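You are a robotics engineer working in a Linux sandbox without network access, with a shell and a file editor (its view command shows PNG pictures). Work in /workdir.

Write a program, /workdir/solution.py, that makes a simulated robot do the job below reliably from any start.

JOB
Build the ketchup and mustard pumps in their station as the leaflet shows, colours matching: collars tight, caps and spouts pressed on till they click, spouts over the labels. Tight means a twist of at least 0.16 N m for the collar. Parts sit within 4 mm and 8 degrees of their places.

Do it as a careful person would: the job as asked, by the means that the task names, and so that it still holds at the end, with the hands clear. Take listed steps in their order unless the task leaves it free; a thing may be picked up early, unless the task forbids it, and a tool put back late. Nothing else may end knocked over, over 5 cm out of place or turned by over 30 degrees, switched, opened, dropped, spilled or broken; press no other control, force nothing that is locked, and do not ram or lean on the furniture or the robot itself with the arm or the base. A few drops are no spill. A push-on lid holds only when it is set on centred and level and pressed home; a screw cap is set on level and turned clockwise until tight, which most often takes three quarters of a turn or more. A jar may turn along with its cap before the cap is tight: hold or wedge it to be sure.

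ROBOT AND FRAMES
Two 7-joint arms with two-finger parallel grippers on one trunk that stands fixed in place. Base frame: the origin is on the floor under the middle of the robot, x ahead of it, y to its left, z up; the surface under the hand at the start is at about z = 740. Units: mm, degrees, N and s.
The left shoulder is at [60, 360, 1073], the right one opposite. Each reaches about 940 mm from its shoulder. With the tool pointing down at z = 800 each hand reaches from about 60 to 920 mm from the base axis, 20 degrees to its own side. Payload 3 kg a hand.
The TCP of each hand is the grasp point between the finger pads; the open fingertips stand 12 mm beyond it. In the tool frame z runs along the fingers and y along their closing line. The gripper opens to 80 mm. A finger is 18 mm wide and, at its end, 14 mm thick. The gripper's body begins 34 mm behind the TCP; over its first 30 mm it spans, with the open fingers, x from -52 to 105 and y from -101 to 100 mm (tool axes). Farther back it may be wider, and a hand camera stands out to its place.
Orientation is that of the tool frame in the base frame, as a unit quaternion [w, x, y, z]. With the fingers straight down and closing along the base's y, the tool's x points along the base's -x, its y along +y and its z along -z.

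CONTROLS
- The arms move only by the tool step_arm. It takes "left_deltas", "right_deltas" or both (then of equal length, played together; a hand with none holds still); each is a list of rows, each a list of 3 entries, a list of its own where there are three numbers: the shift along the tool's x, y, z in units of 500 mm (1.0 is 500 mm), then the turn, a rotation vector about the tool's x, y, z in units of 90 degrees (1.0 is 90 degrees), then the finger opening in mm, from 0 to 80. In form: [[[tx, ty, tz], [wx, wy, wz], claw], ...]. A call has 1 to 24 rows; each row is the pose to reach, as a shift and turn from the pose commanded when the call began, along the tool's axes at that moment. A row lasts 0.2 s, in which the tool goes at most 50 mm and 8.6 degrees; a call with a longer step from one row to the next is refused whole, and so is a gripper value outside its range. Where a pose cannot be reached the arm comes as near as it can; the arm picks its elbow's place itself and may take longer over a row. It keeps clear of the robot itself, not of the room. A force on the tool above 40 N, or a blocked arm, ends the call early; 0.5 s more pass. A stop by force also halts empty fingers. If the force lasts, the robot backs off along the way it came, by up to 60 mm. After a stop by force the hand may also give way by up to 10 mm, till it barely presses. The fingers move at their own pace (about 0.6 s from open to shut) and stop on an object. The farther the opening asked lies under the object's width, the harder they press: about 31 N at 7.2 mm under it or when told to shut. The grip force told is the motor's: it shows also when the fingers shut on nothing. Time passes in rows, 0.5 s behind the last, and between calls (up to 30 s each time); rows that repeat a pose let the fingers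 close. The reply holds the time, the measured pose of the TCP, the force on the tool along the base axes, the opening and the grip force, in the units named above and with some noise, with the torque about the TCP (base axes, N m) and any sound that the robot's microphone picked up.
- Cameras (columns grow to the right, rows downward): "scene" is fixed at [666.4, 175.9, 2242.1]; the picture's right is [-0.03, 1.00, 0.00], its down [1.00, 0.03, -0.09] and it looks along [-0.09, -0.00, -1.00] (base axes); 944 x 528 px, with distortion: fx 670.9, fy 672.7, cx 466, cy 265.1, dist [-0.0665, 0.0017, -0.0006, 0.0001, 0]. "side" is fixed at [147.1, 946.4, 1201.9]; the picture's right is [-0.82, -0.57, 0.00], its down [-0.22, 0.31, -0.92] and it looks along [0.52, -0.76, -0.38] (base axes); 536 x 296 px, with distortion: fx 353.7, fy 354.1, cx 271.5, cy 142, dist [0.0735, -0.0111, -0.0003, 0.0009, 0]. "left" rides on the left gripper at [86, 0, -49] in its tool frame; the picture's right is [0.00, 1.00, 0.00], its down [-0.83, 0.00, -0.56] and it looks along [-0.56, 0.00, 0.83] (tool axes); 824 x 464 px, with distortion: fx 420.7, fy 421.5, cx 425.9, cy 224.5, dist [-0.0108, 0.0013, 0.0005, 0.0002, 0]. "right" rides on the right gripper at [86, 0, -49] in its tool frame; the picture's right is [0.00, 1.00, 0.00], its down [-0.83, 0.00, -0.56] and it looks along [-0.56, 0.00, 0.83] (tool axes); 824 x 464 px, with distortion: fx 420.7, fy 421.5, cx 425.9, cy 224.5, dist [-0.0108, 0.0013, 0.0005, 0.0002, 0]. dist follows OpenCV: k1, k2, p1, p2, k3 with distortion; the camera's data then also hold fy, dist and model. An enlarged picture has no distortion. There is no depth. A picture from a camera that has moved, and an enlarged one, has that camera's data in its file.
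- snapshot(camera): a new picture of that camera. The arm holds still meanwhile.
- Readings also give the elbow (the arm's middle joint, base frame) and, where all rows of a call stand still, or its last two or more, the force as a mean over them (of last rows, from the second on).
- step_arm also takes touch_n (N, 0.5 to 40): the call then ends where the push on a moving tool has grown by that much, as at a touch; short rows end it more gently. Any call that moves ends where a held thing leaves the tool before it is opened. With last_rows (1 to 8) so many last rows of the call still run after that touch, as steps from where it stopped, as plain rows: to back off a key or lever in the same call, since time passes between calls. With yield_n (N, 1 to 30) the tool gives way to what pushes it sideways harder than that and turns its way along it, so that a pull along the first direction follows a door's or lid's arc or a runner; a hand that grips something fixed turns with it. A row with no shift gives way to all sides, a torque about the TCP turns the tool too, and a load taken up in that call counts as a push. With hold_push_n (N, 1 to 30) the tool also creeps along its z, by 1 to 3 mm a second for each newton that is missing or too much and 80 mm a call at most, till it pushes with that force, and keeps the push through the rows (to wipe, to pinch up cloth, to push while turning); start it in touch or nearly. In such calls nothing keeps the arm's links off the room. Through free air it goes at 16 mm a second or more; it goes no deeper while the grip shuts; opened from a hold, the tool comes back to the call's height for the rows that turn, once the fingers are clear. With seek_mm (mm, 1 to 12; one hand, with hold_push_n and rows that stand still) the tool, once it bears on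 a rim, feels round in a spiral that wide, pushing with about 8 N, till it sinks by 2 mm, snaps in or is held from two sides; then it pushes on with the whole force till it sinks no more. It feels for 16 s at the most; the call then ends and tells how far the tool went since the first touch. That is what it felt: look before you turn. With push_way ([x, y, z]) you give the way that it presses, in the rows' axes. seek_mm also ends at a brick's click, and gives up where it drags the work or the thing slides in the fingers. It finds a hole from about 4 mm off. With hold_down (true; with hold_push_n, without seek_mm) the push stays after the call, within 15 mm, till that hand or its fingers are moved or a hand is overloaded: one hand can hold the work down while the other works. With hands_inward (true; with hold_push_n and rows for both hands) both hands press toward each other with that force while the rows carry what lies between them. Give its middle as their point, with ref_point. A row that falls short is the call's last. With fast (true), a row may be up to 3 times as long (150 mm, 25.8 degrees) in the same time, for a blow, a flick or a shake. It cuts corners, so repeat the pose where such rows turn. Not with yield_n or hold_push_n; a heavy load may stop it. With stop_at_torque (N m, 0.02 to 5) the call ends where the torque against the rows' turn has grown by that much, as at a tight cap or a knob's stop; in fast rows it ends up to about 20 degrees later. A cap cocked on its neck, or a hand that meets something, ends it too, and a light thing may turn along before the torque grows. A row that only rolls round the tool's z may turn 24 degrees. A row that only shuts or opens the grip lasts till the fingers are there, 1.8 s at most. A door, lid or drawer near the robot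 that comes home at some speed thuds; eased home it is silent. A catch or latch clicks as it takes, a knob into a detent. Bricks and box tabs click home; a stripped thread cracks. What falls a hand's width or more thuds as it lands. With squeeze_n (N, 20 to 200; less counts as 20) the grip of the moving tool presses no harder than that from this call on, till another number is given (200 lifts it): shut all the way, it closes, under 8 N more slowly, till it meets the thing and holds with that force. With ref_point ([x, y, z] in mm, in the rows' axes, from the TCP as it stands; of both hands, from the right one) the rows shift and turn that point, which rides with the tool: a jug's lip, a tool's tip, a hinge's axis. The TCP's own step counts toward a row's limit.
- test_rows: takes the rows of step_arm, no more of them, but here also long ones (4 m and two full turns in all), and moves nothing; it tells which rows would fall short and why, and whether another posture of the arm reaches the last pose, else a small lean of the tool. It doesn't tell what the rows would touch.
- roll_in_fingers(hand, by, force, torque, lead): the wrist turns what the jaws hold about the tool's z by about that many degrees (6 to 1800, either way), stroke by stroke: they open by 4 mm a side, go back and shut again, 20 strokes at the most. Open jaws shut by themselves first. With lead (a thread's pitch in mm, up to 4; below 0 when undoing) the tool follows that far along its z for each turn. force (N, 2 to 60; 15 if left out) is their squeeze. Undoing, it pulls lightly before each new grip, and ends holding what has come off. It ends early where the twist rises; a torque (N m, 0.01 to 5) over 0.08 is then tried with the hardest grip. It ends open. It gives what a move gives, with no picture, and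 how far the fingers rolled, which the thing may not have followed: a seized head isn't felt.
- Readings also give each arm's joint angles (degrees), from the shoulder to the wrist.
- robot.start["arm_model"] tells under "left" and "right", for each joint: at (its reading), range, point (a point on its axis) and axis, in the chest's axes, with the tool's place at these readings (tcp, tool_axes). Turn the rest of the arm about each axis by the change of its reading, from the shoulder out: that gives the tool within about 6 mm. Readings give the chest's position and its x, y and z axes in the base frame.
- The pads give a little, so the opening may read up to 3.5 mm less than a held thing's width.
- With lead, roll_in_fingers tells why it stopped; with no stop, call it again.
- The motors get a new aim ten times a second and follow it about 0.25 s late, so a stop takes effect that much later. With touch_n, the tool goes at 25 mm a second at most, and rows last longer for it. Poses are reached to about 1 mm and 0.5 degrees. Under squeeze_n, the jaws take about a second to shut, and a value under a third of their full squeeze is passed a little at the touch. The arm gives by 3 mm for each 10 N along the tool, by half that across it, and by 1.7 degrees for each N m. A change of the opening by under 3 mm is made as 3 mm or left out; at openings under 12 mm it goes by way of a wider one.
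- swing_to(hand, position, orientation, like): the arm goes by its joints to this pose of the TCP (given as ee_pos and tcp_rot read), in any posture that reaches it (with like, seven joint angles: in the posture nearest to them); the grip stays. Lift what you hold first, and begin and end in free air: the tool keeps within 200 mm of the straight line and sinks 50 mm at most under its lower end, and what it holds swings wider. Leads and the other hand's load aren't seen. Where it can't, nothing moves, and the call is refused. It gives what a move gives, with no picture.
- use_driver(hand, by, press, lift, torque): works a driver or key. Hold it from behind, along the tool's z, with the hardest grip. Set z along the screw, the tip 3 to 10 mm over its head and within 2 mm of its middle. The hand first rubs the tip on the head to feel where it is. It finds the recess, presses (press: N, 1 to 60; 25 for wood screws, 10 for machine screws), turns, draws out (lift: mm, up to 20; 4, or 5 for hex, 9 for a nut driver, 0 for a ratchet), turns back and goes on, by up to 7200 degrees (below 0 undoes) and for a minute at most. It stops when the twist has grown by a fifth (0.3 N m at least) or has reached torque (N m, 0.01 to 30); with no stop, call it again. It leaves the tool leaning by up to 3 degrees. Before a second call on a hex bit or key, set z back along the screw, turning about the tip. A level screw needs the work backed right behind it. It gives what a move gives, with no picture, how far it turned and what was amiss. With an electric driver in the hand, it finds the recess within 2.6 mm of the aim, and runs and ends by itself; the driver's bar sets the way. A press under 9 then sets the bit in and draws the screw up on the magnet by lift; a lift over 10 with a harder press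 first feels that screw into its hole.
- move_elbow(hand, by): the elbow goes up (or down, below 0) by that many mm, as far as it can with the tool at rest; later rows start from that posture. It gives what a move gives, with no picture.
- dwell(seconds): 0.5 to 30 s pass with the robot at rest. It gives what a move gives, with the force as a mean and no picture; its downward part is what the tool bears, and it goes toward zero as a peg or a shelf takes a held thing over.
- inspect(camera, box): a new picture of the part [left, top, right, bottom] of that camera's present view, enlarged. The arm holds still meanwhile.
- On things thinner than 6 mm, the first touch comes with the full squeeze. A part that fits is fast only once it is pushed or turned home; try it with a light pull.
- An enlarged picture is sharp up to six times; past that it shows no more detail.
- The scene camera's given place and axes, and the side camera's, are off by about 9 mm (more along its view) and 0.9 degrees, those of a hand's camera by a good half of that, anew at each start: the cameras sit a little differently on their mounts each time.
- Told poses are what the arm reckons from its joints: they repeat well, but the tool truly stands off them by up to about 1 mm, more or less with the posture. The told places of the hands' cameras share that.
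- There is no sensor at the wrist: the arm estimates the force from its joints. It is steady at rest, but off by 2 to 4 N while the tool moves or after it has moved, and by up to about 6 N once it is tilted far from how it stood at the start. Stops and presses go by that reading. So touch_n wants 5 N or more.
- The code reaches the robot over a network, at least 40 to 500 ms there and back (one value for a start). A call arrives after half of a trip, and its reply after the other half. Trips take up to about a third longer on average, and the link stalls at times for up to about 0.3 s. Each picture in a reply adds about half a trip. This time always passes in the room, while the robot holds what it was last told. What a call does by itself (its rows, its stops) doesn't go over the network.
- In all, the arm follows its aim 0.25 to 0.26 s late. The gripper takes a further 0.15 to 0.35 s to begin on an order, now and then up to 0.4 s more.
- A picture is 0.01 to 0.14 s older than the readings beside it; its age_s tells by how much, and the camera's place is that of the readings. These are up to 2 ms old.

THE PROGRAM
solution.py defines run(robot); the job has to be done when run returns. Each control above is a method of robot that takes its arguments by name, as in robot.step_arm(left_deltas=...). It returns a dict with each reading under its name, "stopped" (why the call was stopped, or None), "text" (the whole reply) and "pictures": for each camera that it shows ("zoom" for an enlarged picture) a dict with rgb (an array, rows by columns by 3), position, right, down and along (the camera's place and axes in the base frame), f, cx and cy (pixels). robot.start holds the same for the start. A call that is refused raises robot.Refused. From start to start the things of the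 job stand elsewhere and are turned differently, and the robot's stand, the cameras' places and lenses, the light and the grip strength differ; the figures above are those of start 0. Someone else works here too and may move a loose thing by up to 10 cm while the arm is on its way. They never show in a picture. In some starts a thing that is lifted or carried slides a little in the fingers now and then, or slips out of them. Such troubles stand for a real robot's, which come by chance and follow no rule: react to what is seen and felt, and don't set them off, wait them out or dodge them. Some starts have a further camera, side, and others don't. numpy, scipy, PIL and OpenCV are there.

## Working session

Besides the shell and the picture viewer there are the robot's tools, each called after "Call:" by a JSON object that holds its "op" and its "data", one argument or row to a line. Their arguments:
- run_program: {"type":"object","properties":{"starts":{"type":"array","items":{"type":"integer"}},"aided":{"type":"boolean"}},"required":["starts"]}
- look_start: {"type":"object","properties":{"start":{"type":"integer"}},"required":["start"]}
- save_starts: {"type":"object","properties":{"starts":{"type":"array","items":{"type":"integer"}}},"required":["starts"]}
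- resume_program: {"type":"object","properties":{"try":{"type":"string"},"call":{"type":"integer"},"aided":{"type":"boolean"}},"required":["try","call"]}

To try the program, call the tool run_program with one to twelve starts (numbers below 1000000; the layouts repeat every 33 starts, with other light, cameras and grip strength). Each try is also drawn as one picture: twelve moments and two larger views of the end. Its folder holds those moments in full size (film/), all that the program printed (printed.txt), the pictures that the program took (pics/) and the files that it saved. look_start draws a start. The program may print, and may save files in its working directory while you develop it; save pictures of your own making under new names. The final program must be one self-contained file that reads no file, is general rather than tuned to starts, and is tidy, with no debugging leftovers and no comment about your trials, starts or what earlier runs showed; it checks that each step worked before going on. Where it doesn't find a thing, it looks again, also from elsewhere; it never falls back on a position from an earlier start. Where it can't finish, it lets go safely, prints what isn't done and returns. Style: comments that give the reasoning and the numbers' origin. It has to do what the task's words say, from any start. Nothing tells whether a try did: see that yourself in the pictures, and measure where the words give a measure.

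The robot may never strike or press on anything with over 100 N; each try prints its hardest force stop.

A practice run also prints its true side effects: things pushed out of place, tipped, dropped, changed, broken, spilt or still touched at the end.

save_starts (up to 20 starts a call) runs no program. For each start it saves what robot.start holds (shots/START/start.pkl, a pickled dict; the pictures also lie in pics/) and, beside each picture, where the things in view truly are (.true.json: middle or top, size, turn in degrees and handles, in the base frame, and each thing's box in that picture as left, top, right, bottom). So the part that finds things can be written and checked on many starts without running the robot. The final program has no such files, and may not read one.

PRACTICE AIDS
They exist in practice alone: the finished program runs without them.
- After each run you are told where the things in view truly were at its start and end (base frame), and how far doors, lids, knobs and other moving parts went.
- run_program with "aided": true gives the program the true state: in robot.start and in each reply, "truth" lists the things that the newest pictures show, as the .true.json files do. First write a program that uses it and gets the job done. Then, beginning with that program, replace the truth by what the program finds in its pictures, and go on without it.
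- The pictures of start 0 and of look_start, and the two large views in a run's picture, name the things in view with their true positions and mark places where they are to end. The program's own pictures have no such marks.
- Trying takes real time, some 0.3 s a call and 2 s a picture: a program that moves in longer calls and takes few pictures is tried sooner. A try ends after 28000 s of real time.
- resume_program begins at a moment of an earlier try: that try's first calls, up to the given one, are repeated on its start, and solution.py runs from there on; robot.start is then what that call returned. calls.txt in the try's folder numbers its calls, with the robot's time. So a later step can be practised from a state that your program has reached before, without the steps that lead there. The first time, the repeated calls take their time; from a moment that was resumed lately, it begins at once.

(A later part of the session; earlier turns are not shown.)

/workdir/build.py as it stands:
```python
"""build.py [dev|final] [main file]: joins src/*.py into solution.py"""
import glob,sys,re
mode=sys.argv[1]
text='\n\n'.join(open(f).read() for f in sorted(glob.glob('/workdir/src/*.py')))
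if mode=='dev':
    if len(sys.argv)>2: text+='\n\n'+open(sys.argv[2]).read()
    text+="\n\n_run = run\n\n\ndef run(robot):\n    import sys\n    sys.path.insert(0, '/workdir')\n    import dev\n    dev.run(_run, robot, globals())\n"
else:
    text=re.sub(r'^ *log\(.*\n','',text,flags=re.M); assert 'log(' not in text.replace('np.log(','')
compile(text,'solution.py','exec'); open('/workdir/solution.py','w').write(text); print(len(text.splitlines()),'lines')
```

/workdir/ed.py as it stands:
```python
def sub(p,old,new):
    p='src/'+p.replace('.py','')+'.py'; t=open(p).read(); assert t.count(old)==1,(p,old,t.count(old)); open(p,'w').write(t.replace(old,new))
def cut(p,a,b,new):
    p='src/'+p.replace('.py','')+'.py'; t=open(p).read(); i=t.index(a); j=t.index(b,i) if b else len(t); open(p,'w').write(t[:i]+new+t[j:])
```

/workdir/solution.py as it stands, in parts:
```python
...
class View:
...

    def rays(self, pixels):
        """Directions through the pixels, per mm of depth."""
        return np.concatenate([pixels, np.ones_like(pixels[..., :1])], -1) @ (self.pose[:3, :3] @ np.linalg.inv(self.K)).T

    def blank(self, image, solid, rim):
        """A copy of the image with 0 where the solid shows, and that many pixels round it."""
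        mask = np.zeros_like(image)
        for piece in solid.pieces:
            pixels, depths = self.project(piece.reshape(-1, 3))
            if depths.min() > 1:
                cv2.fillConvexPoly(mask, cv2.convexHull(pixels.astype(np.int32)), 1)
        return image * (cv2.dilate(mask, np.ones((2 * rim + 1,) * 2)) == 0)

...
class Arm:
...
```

```bash
cd /workdir; python - <<'E'
from ed import *
cut('e_views','    def rays(self, pixels):','    def blank(','')
E
grep -n "rays" src/*.py; python build.py final; cp solution.py tmp/final_r37.py; cp -r src tmp/src_r37
```

```text
src/b_kinematics.py:93:        q = np.stack(np.broadcast_arrays(t1, t2, t3, t4, t5, t6, t7), -1).reshape(-1, 7) + self.zero
src/f_fitting.py:83:                # Neighbouring points err alike, so each is trusted to 1 mm only; strays count less and less.
src/h_calibration.py:54:        # A mm at the pads is five pixels; strays count little. The mounts are expected within 5 mm,
src/i_arm.py:217:        done its own share of the way, and which strays ever farther."""
2364 lines
```

Call:
{"op": "run_program", "data": {
  "starts": [116,100,101,103,106,107,108,110,114,117]
}}

```text
start 116: the program ran to its end; ended at 1092 s after 554 calls; force stops 0; side effects: none; picture: runs/037_start116/film.png
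truly, at the start (base frame, mm): sauce station middle [658.0, 159.0, 787.0], turned -79.0 degrees; pump body middle [603.0, 663.0, 784.0], turned -74.0 degrees; valve ball middle [537.0, 178.0, 747.0], turned 119.0 degrees; valve ball middle [591.0, 562.0, 755.0], turned -4.0 degrees; spring middle [725.0, 568.0, 783.0], turned 141.0 degrees; plunger middle [554.0, 388.0, 785.0], turned -48.0 degrees; pump body middle [595.0, -192.0, 791.0], turned -56.0 degrees; valve ball middle [583.0, -326.0, 747.0], turned -153.0 degrees; valve ball middle [576.0, -282.0, 747.0], turned 19.0 degrees; spring middle [532.0, 65.0, 775.0], turned -115.0 degrees; plunger middle [836.0, 144.0, 777.0], turned 91.0 degrees; collar middle [500.0, 235.0, 749.0], turned -102.0 degrees; plunger cap middle [487.0, 344.0, 751.0], turned -169.0 degrees; spout middle [474.0, 434.0, 752.0], turned -112.0 degrees; collar middle [504.0, -273.0, 753.0], turned 10.0 degrees; plunger cap middle [592.0, -26.0, 759.0], turned -119.0 degrees
truly, at the end (base frame, mm): sauce station middle [658.0, 159.0, 787.0], turned -79.0 degrees; pump body middle [646.0, 225.0, 806.0], turned -79.0 degrees; valve ball middle [662.0, 228.0, 763.0], turned -59.0 degrees; spring middle [663.0, 229.0, 796.0], turned -138.0 degrees; plunger middle [662.0, 228.0, 869.0], turned -60.0 degrees; pump body middle [672.0, 95.0, 806.0], turned -79.0 degrees; spring middle [687.0, 100.0, 796.0], turned -125.0 degrees; plunger middle [687.0, 99.0, 869.0], turned 132.0 degrees; collar middle [662.0, 228.0, 853.0], turned -143.0 degrees; plunger cap middle [662.0, 228.0, 906.0], turned 106.0 degrees; spout middle [588.0, 214.0, 870.0], turned -80.0 degrees; collar middle [687.0, 98.0, 853.0], turned -64.0 degrees; plunger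 cap middle [687.0, 99.0, 906.0], turned -42.0 degrees; spout middle [613.0, 84.0, 870.0], turned -80.0 degrees
Both pumps are built.

start 100: the program ran to its end; ended at 1262 s after 725 calls; force stops 0; side effects: none; picture: runs/037_start100/film.png
truly, at the start (base frame, mm): sauce station middle [697.0, 55.0, 787.0], turned 96.0 degrees; pump body middle [862.0, 394.0, 783.0], turned 105.0 degrees; valve ball middle [543.0, 172.0, 747.0], turned -119.0 degrees; valve ball middle [479.0, 170.0, 747.0], turned -68.0 degrees; spring middle [671.0, 222.0, 759.0], turned 175.0 degrees; plunger middle [575.0, 352.0, 785.0], turned -101.0 degrees; pump body middle [738.0, -294.0, 807.0], turned -90.0 degrees; valve ball middle [497.0, -255.0, 747.0], turned -161.0 degrees; valve ball middle [701.0, -386.0, 747.0], turned 96.0 degrees; spring middle [482.0, -72.0, 775.0], turned 80.0 degrees; plunger middle [734.0, -206.0, 785.0], turned 95.0 degrees; collar middle [574.0, 44.0, 749.0], turned 106.0 degrees; plunger cap middle [527.0, 230.0, 756.0], turned 160.0 degrees; spout middle [513.0, 451.0, 760.0], turned -77.0 degrees; collar middle [678.0, -195.0, 757.0], turned -65.0 degrees; plunger cap middle [479.0, -119.0, 751.0], turned -2.0 degrees
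truly, at the end (base frame, mm): sauce station middle [697.0, 55.0, 787.0], turned 96.0 degrees; pump body middle [705.0, -10.0, 806.0], turned 97.0 degrees; valve ball middle [689.0, -11.0, 763.0], turned -144.0 degrees; valve ball middle [479.0, 170.0, 747.0], turned -68.0 degrees; spring middle [540.0, -32.0, 751.0], turned -90.0 degrees; plunger middle [575.0, 352.0, 785.0], turned -101.0 degrees; pump body middle [689.0, 121.0, 806.0], turned 96.0 degrees; valve ball middle [497.0, -255.0, 747.0], turned -161.0 degrees; spring middle [688.0, -12.0, 796.0], turned 106.0 degrees; plunger middle [734.0, -206.0, 785.0], turned 95.0 degrees; collar middle [574.0, 44.0, 749.0], turned 106.0 degrees; plunger cap middle [527.0, 230.0, 756.0], turned 160.0 degrees; spout middle [513.0, 451.0, 760.0], turned -77.0 degrees; collar middle [678.0, -195.0, 757.0], turned -65.0 degrees; plunger cap middle [479.0, -119.0, 751.0], turned -2.0 degrees; spout middle [527.0, -398.0, 752.0], turned -86.0 degrees
red pump's spring: the red pump isn't where it was
red pump's spring: the red pump isn't where it was
red pump's spring: the red pump isn't where it was
red pump's spring: the red pump isn't where it was
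red pump's spring: the red pump isn't where it was
red pump's spring: the steel spring slipped out of the left hand
red pump's spring: the steel spring isn't where it was
yellow pump's spring: the yellow pump isn't where it was
yellow pump's spring: the yellow pump isn't where it was
yellow pump's spring: the yellow pump isn't where it was
yellow pump's spring: the yellow pump isn't where it was
yellow pump's spring: the yellow pump isn't where it was
yellow pump's spring: the yellow pump isn't where it was
yellow pump's spring: the yellow pump isn't where it was
yellow pump's spring: the yellow pump isn't where it was
yellow pump's spring: the yellow pump isn't where it was
yellow pump's spring: the yellow pump isn't where it was
Not done: yellow pump's spring, red pump's plunger, yellow pump's plunger, red pump's collar, yellow pump's collar, red pump's cap, yellow pump's cap, red pump's outlet ball, yellow pump's outlet ball, red pump's spout, yellow pump's spout

start 101: the program ran to its end; ended at 1569 s after 767 calls; force stops 0; side effects: none; picture: runs/037_start101/film.png
truly, at the start (base frame, mm): sauce station middle [742.0, 133.0, 787.0], turned 151.0 degrees; pump body middle [629.0, 553.0, 780.0], turned 10.0 degrees; valve ball middle [859.0, 550.0, 747.0], turned 88.0 degrees; valve ball middle [537.0, 97.0, 747.0], turned -66.0 degrees; spring middle [589.0, 378.0, 783.0], turned -19.0 degrees; plunger middle [797.0, 281.0, 785.0], turned -15.0 degrees; pump body middle [856.0, -276.0, 797.0], turned -90.0 degrees; valve ball middle [674.0, -39.0, 747.0], turned -77.0 degrees; valve ball middle [813.0, -4.0, 747.0], turned -174.0 degrees; spring middle [514.0, -236.0, 751.0], turned -88.0 degrees; plunger middle [774.0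, -57.0, 777.0], turned 30.0 degrees; collar middle [629.0, 441.0, 757.0], turned 70.0 degrees; plunger cap middle [559.0, 212.0, 751.0], turned 13.0 degrees; spout middle [529.0, 489.0, 751.0], turned 110.0 degrees; collar middle [627.0, -125.0, 757.0], turned 107.0 degrees; plunger cap middle [676.0, -358.0, 757.0], turned -171.0 degrees
truly, at the end (base frame, mm): sauce station middle [741.0, 133.0, 787.0], turned 151.0 degrees; pump body middle [799.0, 100.0, 806.0], turned 150.0 degrees; valve ball middle [701.0, 195.0, 847.0], turned 110.0 degrees; valve ball middle [791.0, 86.0, 763.0], turned -35.0 degrees; spring middle [791.0, 86.0, 796.0], turned -23.0 degrees; plunger middle [792.0, 86.0, 869.0], turned -38.0 degrees; pump body middle [685.0, 166.0, 806.0], turned 151.0 degrees; spring middle [677.0, 150.0, 796.0], turned 14.0 degrees; plunger middle [677.0, 152.0, 869.0], turned 12.0 degrees; collar middle [791.0, 86.0, 853.0], turned 51.0 degrees; plunger cap middle [792.0, 86.0, 906.0], turned 18.0 degrees; spout middle [829.0, 152.0, 870.0], turned 150.0 degrees; collar middle [677.0, 152.0, 853.0], turned 109.0 degrees; plunger cap middle [677.0, 152.0, 906.0], turned -80.0 degrees; spout middle [714.0, 218.0, 870.0], turned 151.0 degrees
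yellow pump's spring: the yellow pump isn't where it was
yellow pump's spring: the yellow pump isn't where it was
red pump's outlet ball: the steel ball has to be taken anew
red pump's spout: the red spout has to be taken anew
red pump's spout: the red spout didn't click
Both pumps are built.

start 103: the program ran to its end; ended at 1271 s after 661 calls; force stops 0; side effects: none; picture: runs/037_start103/film.png
truly, at the start (base frame, mm): sauce station middle [626.0, -5.0, 787.0], turned -88.0 degrees; pump body middle [773.0, 119.0, 783.0], turned -13.0 degrees; valve ball middle [885.0, 278.0, 747.0], turned 73.0 degrees; valve ball middle [482.0, 27.0, 747.0], turned -63.0 degrees; spring middle [791.0, 440.0, 775.0], turned 47.0 degrees; plunger middle [762.0, -43.0, 777.0], turned 87.0 degrees; pump body middle [720.0, -345.0, 807.0], turned -90.0 degrees; valve ball middle [789.0, -87.0, 747.0], turned 4.0 degrees; valve ball middle [747.0, -98.0, 747.0], turned -109.0 degrees; spring middle [830.0, -217.0, 775.0], turned -8.0 degrees; plunger middle [486.0, -172.0, 777.0], turned 47.0 degrees; collar middle [657.0, 193.0, 757.0], turned 165.0 degrees; plunger cap middle [732.0, 51.0, 751.0], turned 9.0 degrees; spout middle [560.0, 443.0, 755.0], turned 7.0 degrees; collar middle [497.0, -111.0, 749.0], turned -69.0 degrees; plunger cap middle [471.0, -284.0, 751.0], turned 120.0 degrees
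truly, at the end (base frame, mm): sauce station middle [626.0, -5.0, 787.0], turned -88.0 degrees; pump body middle [624.0, 61.0, 806.0], turned -87.0 degrees; spring middle [641.0, 62.0, 796.0], turned 4.0 degrees; plunger middle [640.0, 62.0, 869.0], turned -12.0 degrees; pump body middle [629.0, -71.0, 806.0], turned -88.0 degrees; spring middle [646.0, -69.0, 796.0], turned -5.0 degrees; plunger middle [645.0, -70.0, 869.0], turned 81.0 degrees; collar middle [640.0, 61.0, 853.0], turned -124.0 degrees; plunger cap middle [640.0, 62.0, 906.0], turned -175.0 degrees; spout middle [564.0, 58.0, 870.0], turned -88.0 degrees; collar middle [645.0, -70.0, 853.0], turned -74.0 degrees; plunger cap middle [645.0, -70.0, 906.0], turned 129.0 degrees; spout middle [570.0, -73.0, 870.0], turned -88.0 degrees
yellow pump's spring: the steel spring slipped out of the right hand
red pump's plunger: the red plunger didn't go in
red pump's plunger: the red plunger didn't go in
red pump's plunger: the red plunger has to be taken anew
Both pumps are built.

start 106: the program ran to its end; ended at 1438 s after 598 calls; force stops 0; side effects: none; picture: runs/037_start106/film.png
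truly, at the start (base frame, mm): sauce station middle [701.0, 20.0, 787.0], turned -93.0 degrees; pump body middle [720.0, 345.0, 807.0], turned -90.0 degrees; valve ball middle [475.0, -33.0, 747.0], turned -175.0 degrees; valve ball middle [483.0, 260.0, 747.0], turned 101.0 degrees; spring middle [805.0, 15.0, 775.0], turned 90.0 degrees; plunger middle [876.0, 313.0, 777.0], turned 24.0 degrees; pump body middle [880.0, -406.0, 777.0], turned -79.0 degrees; valve ball middle [479.0, -220.0, 747.0], turned -61.0 degrees; valve ball middle [448.0, -70.0, 747.0], turned -34.0 degrees; spring middle [810.0, -120.0, 775.0], turned 44.0 degrees; plunger middle [502.0, -89.0, 777.0], turned -67.0 degrees; collar middle [545.0, 292.0, 757.0], turned 47.0 degrees; plunger cap middle [563.0, -18.0, 751.0], turned -179.0 degrees; spout middle [514.0, 134.0, 752.0], turned -4.0 degrees; collar middle [616.0, -186.0, 757.0], turned 119.0 degrees; plunger cap middle [591.0, -98.0, 751.0], turned -29.0 degrees
truly, at the end (base frame, mm): sauce station middle [702.0, 19.0, 787.0], turned -93.0 degrees; pump body middle [707.0, 85.0, 806.0], turned -93.0 degrees; valve ball middle [673.0, 86.0, 847.0], turned -14.0 degrees; valve ball middle [723.0, 84.0, 763.0], turned 51.0 degrees; plunger middle [723.0, 83.0, 869.0], turned 18.0 degrees; pump body middle [699.0, -46.0, 806.0], turned -93.0 degrees; valve ball middle [715.0, -47.0, 763.0], turned -118.0 degrees; valve ball middle [666.0, -44.0, 847.0], turned 109.0 degrees; plunger middle [715.0, -47.0, 869.0], turned -26.0 degrees; collar middle [723.0, 84.0, 853.0], turned 38.0 degrees; plunger cap middle [723.0, 83.0, 906.0], turned 172.0 degrees; spout middle [647.0, 88.0, 870.0], turned -93.0 degrees; collar middle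 [715.0, -47.0, 853.0], turned 102.0 degrees; plunger cap middle [715.0, -47.0, 906.0], turned -21.0 degrees; spout middle [639.0, -43.0, 870.0], turned -92.0 degrees
Both pumps are built.

start 107: the program ran to its end; ended at 1532 s after 760 calls; force stops 0; side effects: none; picture: runs/037_start107/film.png
truly, at the start (base frame, mm): sauce station middle [645.0, 178.0, 787.0], turned 153.0 degrees; pump body middle [607.0, 333.0, 789.0], turned -11.0 degrees; valve ball middle [784.0, 408.0, 755.0], turned -171.0 degrees; valve ball middle [752.0, 410.0, 755.0], turned -179.0 degrees; spring middle [519.0, 498.0, 751.0], turned -90.0 degrees; plunger middle [756.0, 472.0, 785.0], turned -108.0 degrees; pump body middle [770.0, -195.0, 807.0], turned -90.0 degrees; valve ball middle [707.0, -27.0, 755.0], turned -79.0 degrees; valve ball middle [609.0, -40.0, 755.0], turned 16.0 degrees; spring middle [572.0, -335.0, 775.0], turned 168.0 degrees; plunger middle [669.0, -313.0, 777.0], turned -154.0 degrees; collar middle [594.0, 614.0, 749.0], turned -47.0 degrees; plunger cap middle [854.0, 232.0, 751.0], turned 172.0 degrees; spout middle [684.0, 605.0, 752.0], turned 8.0 degrees; collar middle [862.0, 100.0, 749.0], turned 125.0 degrees; plunger cap middle [827.0, -48.0, 759.0], turned -144.0 degrees
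truly, at the end (base frame, mm): sauce station middle [645.0, 178.0, 787.0], turned 153.0 degrees; pump body middle [704.0, 148.0, 806.0], turned 153.0 degrees; spring middle [579.0, 193.0, 796.0], turned -177.0 degrees; plunger middle [696.0, 134.0, 869.0], turned 172.0 degrees; pump body middle [585.0, 208.0, 806.0], turned 153.0 degrees; spring middle [696.0, 133.0, 796.0], turned 113.0 degrees; plunger middle [578.0, 194.0, 869.0], turned -156.0 degrees; collar middle [696.0, 134.0, 853.0], turned -51.0 degrees; plunger cap middle [696.0, 134.0, 906.0], turned -103.0 degrees; spout middle [730.0, 201.0, 870.0], turned 153.0 degrees; collar middle [578.0, 193.0, 853.0], turned -147.0 degrees; plunger cap middle [578.0, 194.0, 906.0], turned -28.0 degrees; spout middle [611.0, 261.0, 870.0], turned 154.0 degrees
red pump's body: the yellow collar isn't where it was
red pump's body: the red body slipped out of the left hand
red pump's spring: the steel spring isn't where it was
red pump's spout: the red spout has to be taken anew
Both pumps are built.

start 108: the program ran to its end; ended at 1439 s after 735 calls; force stops 0; side effects: none; picture: runs/037_start108/film.png
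truly, at the start (base frame, mm): sauce station middle [664.0, 112.0, 787.0], turned -93.0 degrees; pump body middle [720.0, 445.0, 807.0], turned -90.0 degrees; valve ball middle [559.0, 92.0, 747.0], turned 93.0 degrees; valve ball middle [484.0, 330.0, 747.0], turned 11.0 degrees; spring middle [774.0, 340.0, 783.0], turned -170.0 degrees; plunger middle [547.0, 586.0, 777.0], turned -40.0 degrees; pump body middle [901.0, -317.0, 777.0], turned 1.0 degrees; valve ball middle [552.0, 35.0, 747.0], turned -117.0 degrees; valve ball middle [560.0, -52.0, 747.0], turned 116.0 degrees; spring middle [548.0, 152.0, 775.0], turned -85.0 degrees; plunger middle [506.0, -37.0, 777.0], turned 60.0 degrees; collar middle [554.0, 401.0, 757.0], turned 26.0 degrees; plunger cap middle [499.0, 196.0, 751.0], turned -8.0 degrees; spout middle [784.0, 228.0, 752.0], turned -26.0 degrees; collar middle [677.0, -181.0, 757.0], turned 55.0 degrees; plunger cap middle [494.0, 90.0, 751.0], turned 161.0 degrees
truly, at the end (base frame, mm): sauce station middle [664.0, 112.0, 787.0], turned -93.0 degrees; pump body middle [668.0, 177.0, 806.0], turned -93.0 degrees; valve ball middle [633.0, 179.0, 847.0], turned 81.0 degrees; valve ball middle [684.0, 176.0, 763.0], turned -20.0 degrees; plunger middle [684.0, 176.0, 869.0], turned -40.0 degrees; pump body middle [661.0, 45.0, 806.0], turned -93.0 degrees; valve ball middle [628.0, 47.0, 847.0], turned 66.0 degrees; valve ball middle [677.0, 45.0, 763.0], turned -142.0 degrees; spring middle [678.0, 45.0, 796.0], turned -97.0 degrees; plunger middle [676.0, 45.0, 869.0], turned 55.0 degrees; collar middle [684.0, 176.0, 853.0], turned 23.0 degrees; plunger cap middle [684.0, 176.0, 906.0], turned -46.0 degrees; spout middle [608.0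, 179.0, 870.0], turned -93.0 degrees; collar middle [677.0, 45.0, 853.0], turned -36.0 degrees; plunger cap middle [676.0, 45.0, 906.0], turned 117.0 degrees; spout middle [601.0, 48.0, 870.0], turned -91.0 degrees
red pump's spring: the steel spring slipped out of the left hand
Both pumps are built.

start 110: the program ran to its end; ended at 1296 s after 611 calls; force stops 0; side effects: none; picture: runs/037_start110/film.png
truly, at the start (base frame, mm): sauce station middle [653.0, 59.0, 787.0], turned -13.0 degrees; pump body middle [611.0, 555.0, 779.0], turned -4.0 degrees; valve ball middle [776.0, 205.0, 747.0], turned -107.0 degrees; valve ball middle [826.0, 402.0, 747.0], turned 164.0 degrees; spring middle [707.0, 193.0, 775.0], turned 177.0 degrees; plunger middle [676.0, 211.0, 749.0], turned -170.0 degrees; pump body middle [720.0, -245.0, 807.0], turned -90.0 degrees; valve ball middle [479.0, -261.0, 747.0], turned 50.0 degrees; valve ball middle [810.0, -224.0, 747.0], turned -138.0 degrees; spring middle [737.0, -53.0, 775.0], turned 23.0 degrees; plunger middle [558.0, -191.0, 785.0], turned 172.0 degrees; collar middle [526.0, 220.0, 749.0], turned -55.0 degrees; plunger cap middle [644.0, 212.0, 751.0], turned -86.0 degrees; spout middle [491.0, 473.0, 754.0], turned -31.0 degrees; collar middle [551.0, -268.0, 757.0], turned -42.0 degrees; plunger cap middle [602.0, -70.0, 758.0], turned -125.0 degrees
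truly, at the end (base frame, mm): sauce station middle [653.0, 59.0, 787.0], turned -13.0 degrees; pump body middle [590.0, 75.0, 806.0], turned -13.0 degrees; valve ball middle [593.0, 90.0, 763.0], turned -174.0 degrees; spring middle [594.0, 92.0, 796.0], turned -105.0 degrees; plunger middle [593.0, 90.0, 869.0], turned -121.0 degrees; pump body middle [718.0, 44.0, 806.0], turned -13.0 degrees; plunger middle [721.0, 59.0, 869.0], turned -178.0 degrees; collar middle [593.0, 90.0, 853.0], turned -108.0 degrees; plunger cap middle [593.0, 90.0, 906.0], turned -10.0 degrees; spout middle [577.0, 17.0, 870.0], turned -12.0 degrees; collar middle [722.0, 59.0, 853.0], turned 12.0 degrees; plunger cap middle [721.0, 59.0, 906.0], turned 149.0 degrees; spout middle [705.0, -14.0, 870.0], turned -13.0 degrees
Both pumps are built.

start 114: the program ran to its end; ended at 1318 s after 623 calls; force stops 0; side effects: none; picture: runs/037_start114/film.png
truly, at the start (base frame, mm): sauce station middle [690.0, 61.0, 787.0], turned -91.0 degrees; pump body middle [730.0, 449.0, 807.0], turned -83.0 degrees; valve ball middle [860.0, 94.0, 747.0], turned -20.0 degrees; valve ball middle [562.0, 177.0, 747.0], turned -122.0 degrees; spring middle [823.0, 104.0, 775.0], turned -99.0 degrees; plunger middle [855.0, -24.0, 777.0], turned -44.0 degrees; pump body middle [674.0, -275.0, 807.0], turned -90.0 degrees; valve ball middle [583.0, -216.0, 755.0], turned 26.0 degrees; valve ball middle [774.0, -112.0, 747.0], turned -30.0 degrees; spring middle [562.0, -43.0, 775.0], turned -14.0 degrees; plunger middle [809.0, -164.0, 777.0], turned -144.0 degrees; collar middle [488.0, 151.0, 749.0], turned -142.0 degrees; plunger cap middle [573.0, 123.0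, 751.0], turned 4.0 degrees; spout middle [548.0, 499.0, 758.0], turned 117.0 degrees; collar middle [566.0, -428.0, 749.0], turned -141.0 degrees; plunger cap middle [546.0, 48.0, 751.0], turned -131.0 degrees
truly, at the end (base frame, mm): sauce station middle [692.0, 61.0, 787.0], turned -92.0 degrees; pump body middle [695.0, 126.0, 806.0], turned -91.0 degrees; spring middle [708.0, -7.0, 796.0], turned 179.0 degrees; plunger middle [711.0, 126.0, 869.0], turned -170.0 degrees; pump body middle [690.0, -6.0, 806.0], turned -92.0 degrees; spring middle [712.0, 125.0, 796.0], turned -24.0 degrees; plunger middle [707.0, -7.0, 869.0], turned -136.0 degrees; collar middle [711.0, 126.0, 853.0], turned 179.0 degrees; plunger cap middle [711.0, 126.0, 906.0], turned -18.0 degrees; spout middle [635.0, 128.0, 870.0], turned -91.0 degrees; collar middle [706.0, -6.0, 853.0], turned 70.0 degrees; plunger cap middle [707.0, -7.0, 906.0], turned -125.0 degrees; spout middle [631.0, -4.0, 870.0], turned -93.0 degrees
Both pumps are built.

start 117: the program ran to its end; ended at 1188 s after 569 calls; force stops 0; side effects: none; picture: runs/037_start117/film.png
truly, at the start (base frame, mm): sauce station middle [704.0, 168.0, 787.0], turned 18.0 degrees; pump body middle [749.0, 541.0, 807.0], turned -82.0 degrees; valve ball middle [800.0, 303.0, 747.0], turned 162.0 degrees; valve ball middle [626.0, 459.0, 755.0], turned -154.0 degrees; spring middle [507.0, 189.0, 775.0], turned -65.0 degrees; plunger middle [567.0, 443.0, 785.0], turned -88.0 degrees; pump body middle [735.0, -218.0, 807.0], turned -83.0 degrees; valve ball middle [514.0, 106.0, 747.0], turned -5.0 degrees; valve ball middle [505.0, 276.0, 747.0], turned 18.0 degrees; spring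 middle [558.0, -286.0, 783.0], turned 148.0 degrees; plunger middle [504.0, 64.0, 777.0], turned -162.0 degrees; collar middle [484.0, 341.0, 749.0], turned 16.0 degrees; plunger cap middle [712.0, 352.0, 756.0], turned 124.0 degrees; spout middle [525.0, 581.0, 756.0], turned 90.0 degrees; collar middle [791.0, -55.0, 754.0], turned -131.0 degrees; plunger cap middle [607.0, -205.0, 759.0], turned 86.0 degrees
truly, at the end (base frame, mm): sauce station middle [704.0, 168.0, 787.0], turned 18.0 degrees; pump body middle [642.0, 149.0, 806.0], turned 18.0 degrees; valve ball middle [637.0, 164.0, 763.0], turned -145.0 degrees; spring middle [637.0, 165.0, 796.0], turned -57.0 degrees; plunger middle [637.0, 164.0, 869.0], turned -84.0 degrees; pump body middle [767.0, 189.0, 806.0], turned 18.0 degrees; valve ball middle [778.0, 157.0, 847.0], turned -33.0 degrees; spring middle [762.0, 204.0, 796.0], turned 162.0 degrees; plunger middle [763.0, 204.0, 869.0], turned -162.0 degrees; collar middle [637.0, 164.0, 853.0], turned 21.0 degrees; plunger cap middle [637.0, 164.0, 906.0], turned -154.0 degrees; spout middle [661.0, 92.0, 870.0], turned 20.0 degrees; collar middle [762.0, 204.0, 853.0], turned -151.0 degrees; plunger cap middle [763.0, 204.0, 906.0], turned 106.0 degrees; spout middle [786.0, 132.0, 870.0], turned 18.0 degrees
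Both pumps are built.
```

```bash
cd /workdir; ls runs/037_start100 runs/037_start100/pics | head -30; ls runs/037_start100/pics | wc -l; head -5 runs/037_start100/calls.txt; sed -n '150,200p' runs/037_start100/calls.txt | cut -c1-150; cat src/f_fitting.py
```

```text
runs/037_start100:
calls.txt
film
film.png
pics
printed.txt
solution.py

runs/037_start100/pics:
000_left.json
000_left.png
000_right.json
000_right.png
000_scene.json
000_scene.png
000_side.json
000_side.png
005_left.json
005_left.png
009_left.json
009_left.png
012_left.json
012_left.png
016_left.json
016_left.png
020_left.json
020_left.png
023_left.json
023_left.png
027_left.json
380
1 2.2 s swing_to
2 5.8 s swing_to
3 6.9 s dwell
4 7.0 s snapshot
5 10.0 s swing_to
150 276.0 s swing_to
151 278.1 s step_arm
152 279.3 s dwell
153 279.4 s snapshot
154 282.3 s step_arm
155 283.5 s step_arm
156 285.7 s step_arm
157 287.7 s step_arm
158 290.8 s swing_to
159 292.8 s swing_to
160 294.2 s step_arm
161 295.3 s dwell
162 295.4 s snapshot
163 296.5 s step_arm
164 297.5 s step_arm
165 298.7 s step_arm
166 299.8 s step_arm
167 303.5 s step_arm
168 307.4 s swing_to
169 311.1 s swing_to
170 313.4 s step_arm
171 314.6 s dwell
172 314.6 s snapshot
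173 317.7 s step_arm
174 318.9 s step_arm
175 321.4 s step_arm
176 324.9 s swing_to
177 328.1 s swing_to
178 329.3 s step_arm
179 330.4 s dwell
180 330.5 s snapshot
181 331.9 s step_arm
182 335.0 s swing_to
183 338.0 s swing_to
184 341.7 s swing_to
185 342.8 s dwell
186 342.9 s snapshot
187 345.1 s swing_to
188 346.2 s dwell
189 346.4 s snapshot
190 349.1 s swing_to
191 350.2 s dwell
192 350.3 s snapshot
193 352.8 s swing_to
194 353.9 s dwell
195 354.1 s snapshot
196 356.2 s swing_to
197 357.3 s dwell
198 357.4 s snapshot
199 359.6 s swing_to
200 360.7 s dwell
# ----------------------------------------------------------------------------------------------
# Fitting a shape to pictures: its outline is drawn onto the border of its shade.
# ----------------------------------------------------------------------------------------------


def outline(view, solid, spacing):
    """Points on the solid's silhouette, and the outward directions there in the picture."""
    points, outward, owners, hulls = [], [], [], []
    for k, piece in enumerate(solid.pieces):
        corners = piece.reshape(-1, 3)
        pixels = view.project(corners)[0]
        ring = cv2.convexHull(pixels.astype(np.float32), returnPoints=False)[:, 0]
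        corners, pixels = corners[np.r_[ring, ring[0]]], pixels[np.r_[ring, ring[0]]]
        normals = unit(np.diff(pixels, axis=0)[:, ::-1] * [1, -1])
        way = np.r_[0, np.cumsum(np.linalg.norm(np.diff(corners, axis=0), axis=1))]
        steps = np.arange(spacing / 2, way[-1], spacing)
        points.append(np.stack([np.interp(steps, way, column) for column in corners.T], 1))
        outward.append(normals[np.searchsorted(way, steps) - 1])
        owners += [k] * len(steps)
        hulls.append((normals, np.sum(normals * pixels[:-1], 1)))
    points, outward = np.vstack(points), np.vstack(outward)
    pixels, depths = view.project(points)
    beside = pixels + outward * (view.K[0, 0] / np.maximum(depths, 1))[:, None]
    covered = [((beside @ normals.T - offsets).max(1) < 0) & (np.array(owners) != k) for k, (normals, offsets) in enumerate(hulls)]
    keep = ~np.any(covered, 0) & view.covers(pixels) & (depths > 20)
    return points[keep], outward[keep]


def borders(view, shade, points, outward, reach):
    """For each point the border of the shade within `reach` mm: a plane through the eye, and how clear it is."""
    pixels, depths = view.project(points)
    per_mm = view.K[0, 0] / depths[:, None]
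    step = np.maximum(reach * per_mm / 10, 0.5)
    offsets = np.arange(-13, 14)
    line = lookup(view.shade(shade, points[0]), pixels[:, None] + (offsets * step)[..., None] * outward[:, None]) / 255
    # A border is a fall of the shade over six steps; of two borders the nearer one counts for more.
    fall = line[:, :-6] - line[:, 6:]
    best = np.argmax(fall * np.exp(-(offsets[3:-3] * step / per_mm / reach) ** 2), 1)[:, None]
    drops = np.take_along_axis(np.maximum(-np.diff(line), 0), best + np.arange(6), 1) + 1e-6
    found = offsets[0] + best + 0.5 + (drops @ np.arange(6) / drops.sum(1))[:, None]
    # The glints of steel bloom about 1.1 mm past its edge.
    border = pixels + (found * step - 1.1 * per_mm * (shade == "steel")) * outward
    planes = np.c_[outward, -np.sum(outward * border, 1)] @ view.P
    return planes / np.linalg.norm(planes[:, :3], axis=1, keepdims=True), ramp(np.take_along_axis(fall, best, 1)[:, 0], 0.15, 0.5)


def leeway(shifts, turns, frame=np.eye(4)):
    """How far a pose may be off, in mm along and degrees about the frame's axes, as weights."""
    weights = np.zeros((6, 6))
    weights[:3, :3] = frame[:3, :3].T / np.broadcast_to(shifts, 3)[:, None]
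    weights[3:, 3:] = frame[:3, :3].T / np.radians(np.broadcast_to(turns, 3))[:, None]
    return weights


def telling(view, points, shade, known):
    """Whether a border of that shade would show at these points: none does behind other things, nor in front of
    those of the same shade."""
    backdrop = known.only(known.shades == shade)
    return ~(view.hands.hides(view.eye, points, 1.5) | known.hides(view.eye, points, -0.5) | backdrop.hides(view.eye, 3 * points - 2 * view.eye, 1))


def fit(kind, shade, T, views, weights, reaches=(8, 5, 3, 2), known=Solid()):
    """The pose near T that suits the views best, and the share of its outline that the views confirm."""
    first, share = T, 0.0
    spacing = np.ptp(np.r_[kind.shown.low, kind.shown.high], axis=0).max() / 20
    views = [view for view in views if view.covers(view.project(apply(T, kind.middle))[0], -0.2 * view.size[1])]
    for reach in reaches:
        shown, steel, sights = kind.shown.at(T), kind.steel.at(T), []
        for view in views:
            points, outward = outline(view, shown, spacing)
            if len(points):
                clear = telling(view, points, shade, known) & ~steel.hides(view.eye, points, 1)
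                if clear.sum() > 3:
                    sights.append((view, apply(inverse(T), points[clear]), outward[clear]))
        if not sights:
            return first, 0.0
        own = np.vstack([points for _, points, _ in sights])
        for _ in range(2):
            planes, clarity = map(np.concatenate, zip(*(borders(view, shade, apply(T, points), outward, reach) for view, points, outward in sights)))
            for _ in range(3):
                points, centre = apply(T, own), apply(T, kind.middle)
                errors = np.sum(planes[:, :3] * points, 1) + planes[:, 3]
                # Neighbouring points err alike, so each is trusted to 1 mm only; strays count less and less.
                trust = np.sqrt(clarity) / (1 + (errors / (0.4 * reach)) ** 2)
                A = np.c_[planes[:, :3], np.cross(points - centre, planes[:, :3])] * trust[:, None]
                gone = np.r_[centre - apply(first, kind.middle), rotation_vector(T @ inverse(first))]
                change = -np.linalg.solve(A.T @ A + weights.T @ weights, A.T @ (trust * errors) + weights.T @ weights @ gone)
                T = shift(centre + change[:3]) @ twist(change[3:]) @ shift(-centre) @ T
        # A few points may fit by chance, the more likely the more views there are to choose from.
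        share = np.sum(clarity * ramp(-np.abs(errors), -1.8, -0.8)) / (len(errors) + 10 * min(len(views), 4))
    return T, share


def rested(kind, T, doubt):
    """A fitted pose as the part can rest: upright if it leans by no more than the doubt, and not in the table."""
    if angle_between(T[:3, 2], Z * np.sign(T[2, 2])) < doubt:
        T = aligned(T @ shift(kind.middle), Z * np.sign(T[2, 2])) @ shift(-kind.middle)
    # A part that seems to dip in by more than a fit's error hangs over the table's edge.
    dip = TABLE - apply(T, kind.skin)[:, 2].min()
    return up(T, dip) if 0 < dip < 4 else T


def marks_seen(kind, shade, T, views, known):
    """From 1 if the part's bare marks show as gaps in its shade, to -1 if the shade covers them."""
    marks, shown, values = apply(T, kind.marks), kind.shown.at(T), []
    for view in views:
        pixels = view.project(marks)[0]
        beyond = marks + 150 * unit(marks - view.eye)
        telling = view.covers(pixels) & shown.hides(view.eye, beyond, -1) & ~(shown + view.hands + known).hides(view.eye, marks)
        # Little light gets into a hole.
        usual = np.percentile(lookup(view.rgb, view.project(apply(T, kind.skin))[0][None])[0].max(1), 70)
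        lit = ramp(lookup(view.rgb, pixels[None])[0].max(1) / (usual + 1), 0.35, 0.6)
        values.append((1 - lit * lookup(view.shade(shade, marks[0]), pixels[None])[0] / 127)[telling])
    return np.concatenate(values).sum() / (sum(map(len, values)) + len(marks))


def roundness(views, centres, known):
    """How sharp a border runs round a ball at each of these places, which lie close together.

    A polished ball has no shade of its own. On a rack its outline shows; on the table, the line on which it
    mirrors the horizon. Soft shadows change as much just outside such a line as across it.
    """
    scores, middle = [np.zeros(len(centres))], centres.mean(0)
    for view in views:
        sight = unit(view.eye - middle)
        for line in circle(np.zeros(3), sight, 7), 7 * unit(sight + circle(np.zeros(3), Z, 1)):
            clear = in_sight(view, middle + line, known)
            if clear.sum() > 20:
                step = max(0.6, np.linalg.norm(middle - view.eye) / view.K[0, 0]) * unit(line - line.mean(0))
                inner, outer, far = (lookup(view.rgb, view.project(centres[:, None] + (line + k * step)[clear])[0]) for k in (-1, 1, 3))
                contrast = np.abs(inner - outer).sum(-1) - np.abs(outer - far).sum(-1)
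                scores.append(np.clip(contrast / (outer.sum(-1) + 60) / 0.15, -0.3, 1).mean(1))
    return np.sum(scores, 0) / max(len(scores) - 1, 2)


def in_sight(view, points, known):
    return view.covers(view.project(points)[0], 12) & ~view.hands.hides(view.eye, points, 2) & ~known.hides(view.eye, points, -1)


def glints(views, centre, known):
    """For each view that has the place in sight, how surely a lamp glints there: a white spot that is brighter
    than all on a ring of 3.5 mm round it. Edges, corners and tubes have none."""
    found = []
    for view in views:
        if in_sight(view, centre[None] + 4 * Z, known)[0]:
            ring = circle(np.zeros(3), centre - view.eye, 1)
            spots = centre + np.mgrid[-4.5:4.6:0.5, -4.5:4.6:0.5].reshape(2, -1).T @ ring[[0, 8]]
            white = lookup(view.rgb, view.project(spots[:, None] + np.vstack([np.zeros(3), 3.5 * ring]))[0]).min(-1)
            found.append(ramp(np.max((white[:, 0] - white[:, 1:].max(1)) / (white[:, 0] + 20)), 0.02, 0.15))
    return found


def fit_ball(centre, views, known, reach):
    """The best place for a ball on the same level, and a score of its roundness and glints: 0.5 to 0.8 for a ball,
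    and up to 0.4 for other bright things."""
    views = [view for view in views if view.covers(view.project(centre)[0])]
    for span in reach, reach / 6:
        centres = centre + np.mgrid[-1:1:17j, -1:1:17j, 0:1].reshape(3, -1).T * span
        scores = roundness(views, centres, known)
        centre = centres[np.argmax(scores)]
    seen = glints(views, centre, known)
    return shift(centre), np.sqrt(max(scores.max(), 0) * sum(seen) / (len(seen) + 1))
```

```bash
cd /workdir; cat runs/037_start100/pics/181_left.json; ls runs/037_start100/pics | grep png | tr '\n' ' ' | cut -c1-1500; python - <<'E'
import cv2,numpy as np,glob
f='runs/037_start100/pics/'
ims=[cv2.imread(glob.glob(f+n+'_*.png')[0]) for n in ('154','181')]
E
```

```text
000_left.png 000_right.png 000_scene.png 000_side.png 005_left.png 009_left.png 012_left.png 016_left.png 020_left.png 023_left.png 027_left.png 030_left.png 034_left.png 038_left.png 041_left.png 045_left.png 049_left.png 054_right.png 059_right.png 062_right.png 066_right.png 070_right.png 073_right.png 077_right.png 080_right.png 084_right.png 087_right.png 091_right.png 094_right.png 098_right.png 103_left.png 120_right.png 122_left.png 133_right.png 141_right.png 147_right.png 155_right.png 163_right.png 170_left.png 178_left.png 186_right.png 196_right.png 208_left.png 217_left.png 223_right.png 226_right.png 230_right.png 233_right.png 236_right.png 239_right.png 246_left.png 253_right.png 256_right.png 259_right.png 262_right.png 265_right.png 268_right.png 275_left.png 282_right.png 285_right.png 288_right.png 291_right.png 294_right.png 297_right.png 304_left.png 310_right.png 314_right.png 317_right.png 320_right.png 323_right.png 326_right.png 333_left.png 339_right.png 342_right.png 345_right.png 349_right.png 352_right.png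 355_right.png 366_left.png 369_left.png 372_left.png 375_left.png 378_left.png 381_left.png 386_left.png 390_left.png 393_left.png 396_left.png 399_left.png 402_left.png 405_left.png 409_left.png 412_left.png 415_left.png 418_left.png 421_left.png 424_left.png 428_right.png 431_right.png 435_right.png 438_right.png 441_right.png 444_right.png 447_right.png 450_right.png 453_right.png 456_right.png 459_right.png 462_right.png 466_right.png 470_cat: runs/037_start100/pics/181_left.json: No such file or directory
Traceback (most recent call last):
  File "<stdin>", line 3, in <module>
IndexError: list index out of range
```

```bash
cd /workdir; cat runs/037_start100/pics/217_left.json | tr -d ' \n' | cut -c1-700; python - <<'E'
import cv2,numpy as np,glob
f='runs/037_start100/pics/'
ims=[cv2.imread(glob.glob(f+n+'_*.png')[0]) for n in ('208','217','246','275')]
cv2.imwrite('tmp/m.png',np.vstack([np.hstack(ims[:2]),np.hstack(ims[2:])]))
E
```

```text
{"position":[595.0,-78.1,875.3],"right":[-0.5999,0.8001,0.0013],"down":[-0.2603,-0.1966,0.9453],"along":[0.7566,0.5667,0.3262],"f":420.7,"cx":425.9,"cy":224.5,"fy":421.5,"dist":[-0.0108,0.0013,0.0005,0.0002,0],"model":"radial","age_s":0.035}
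```

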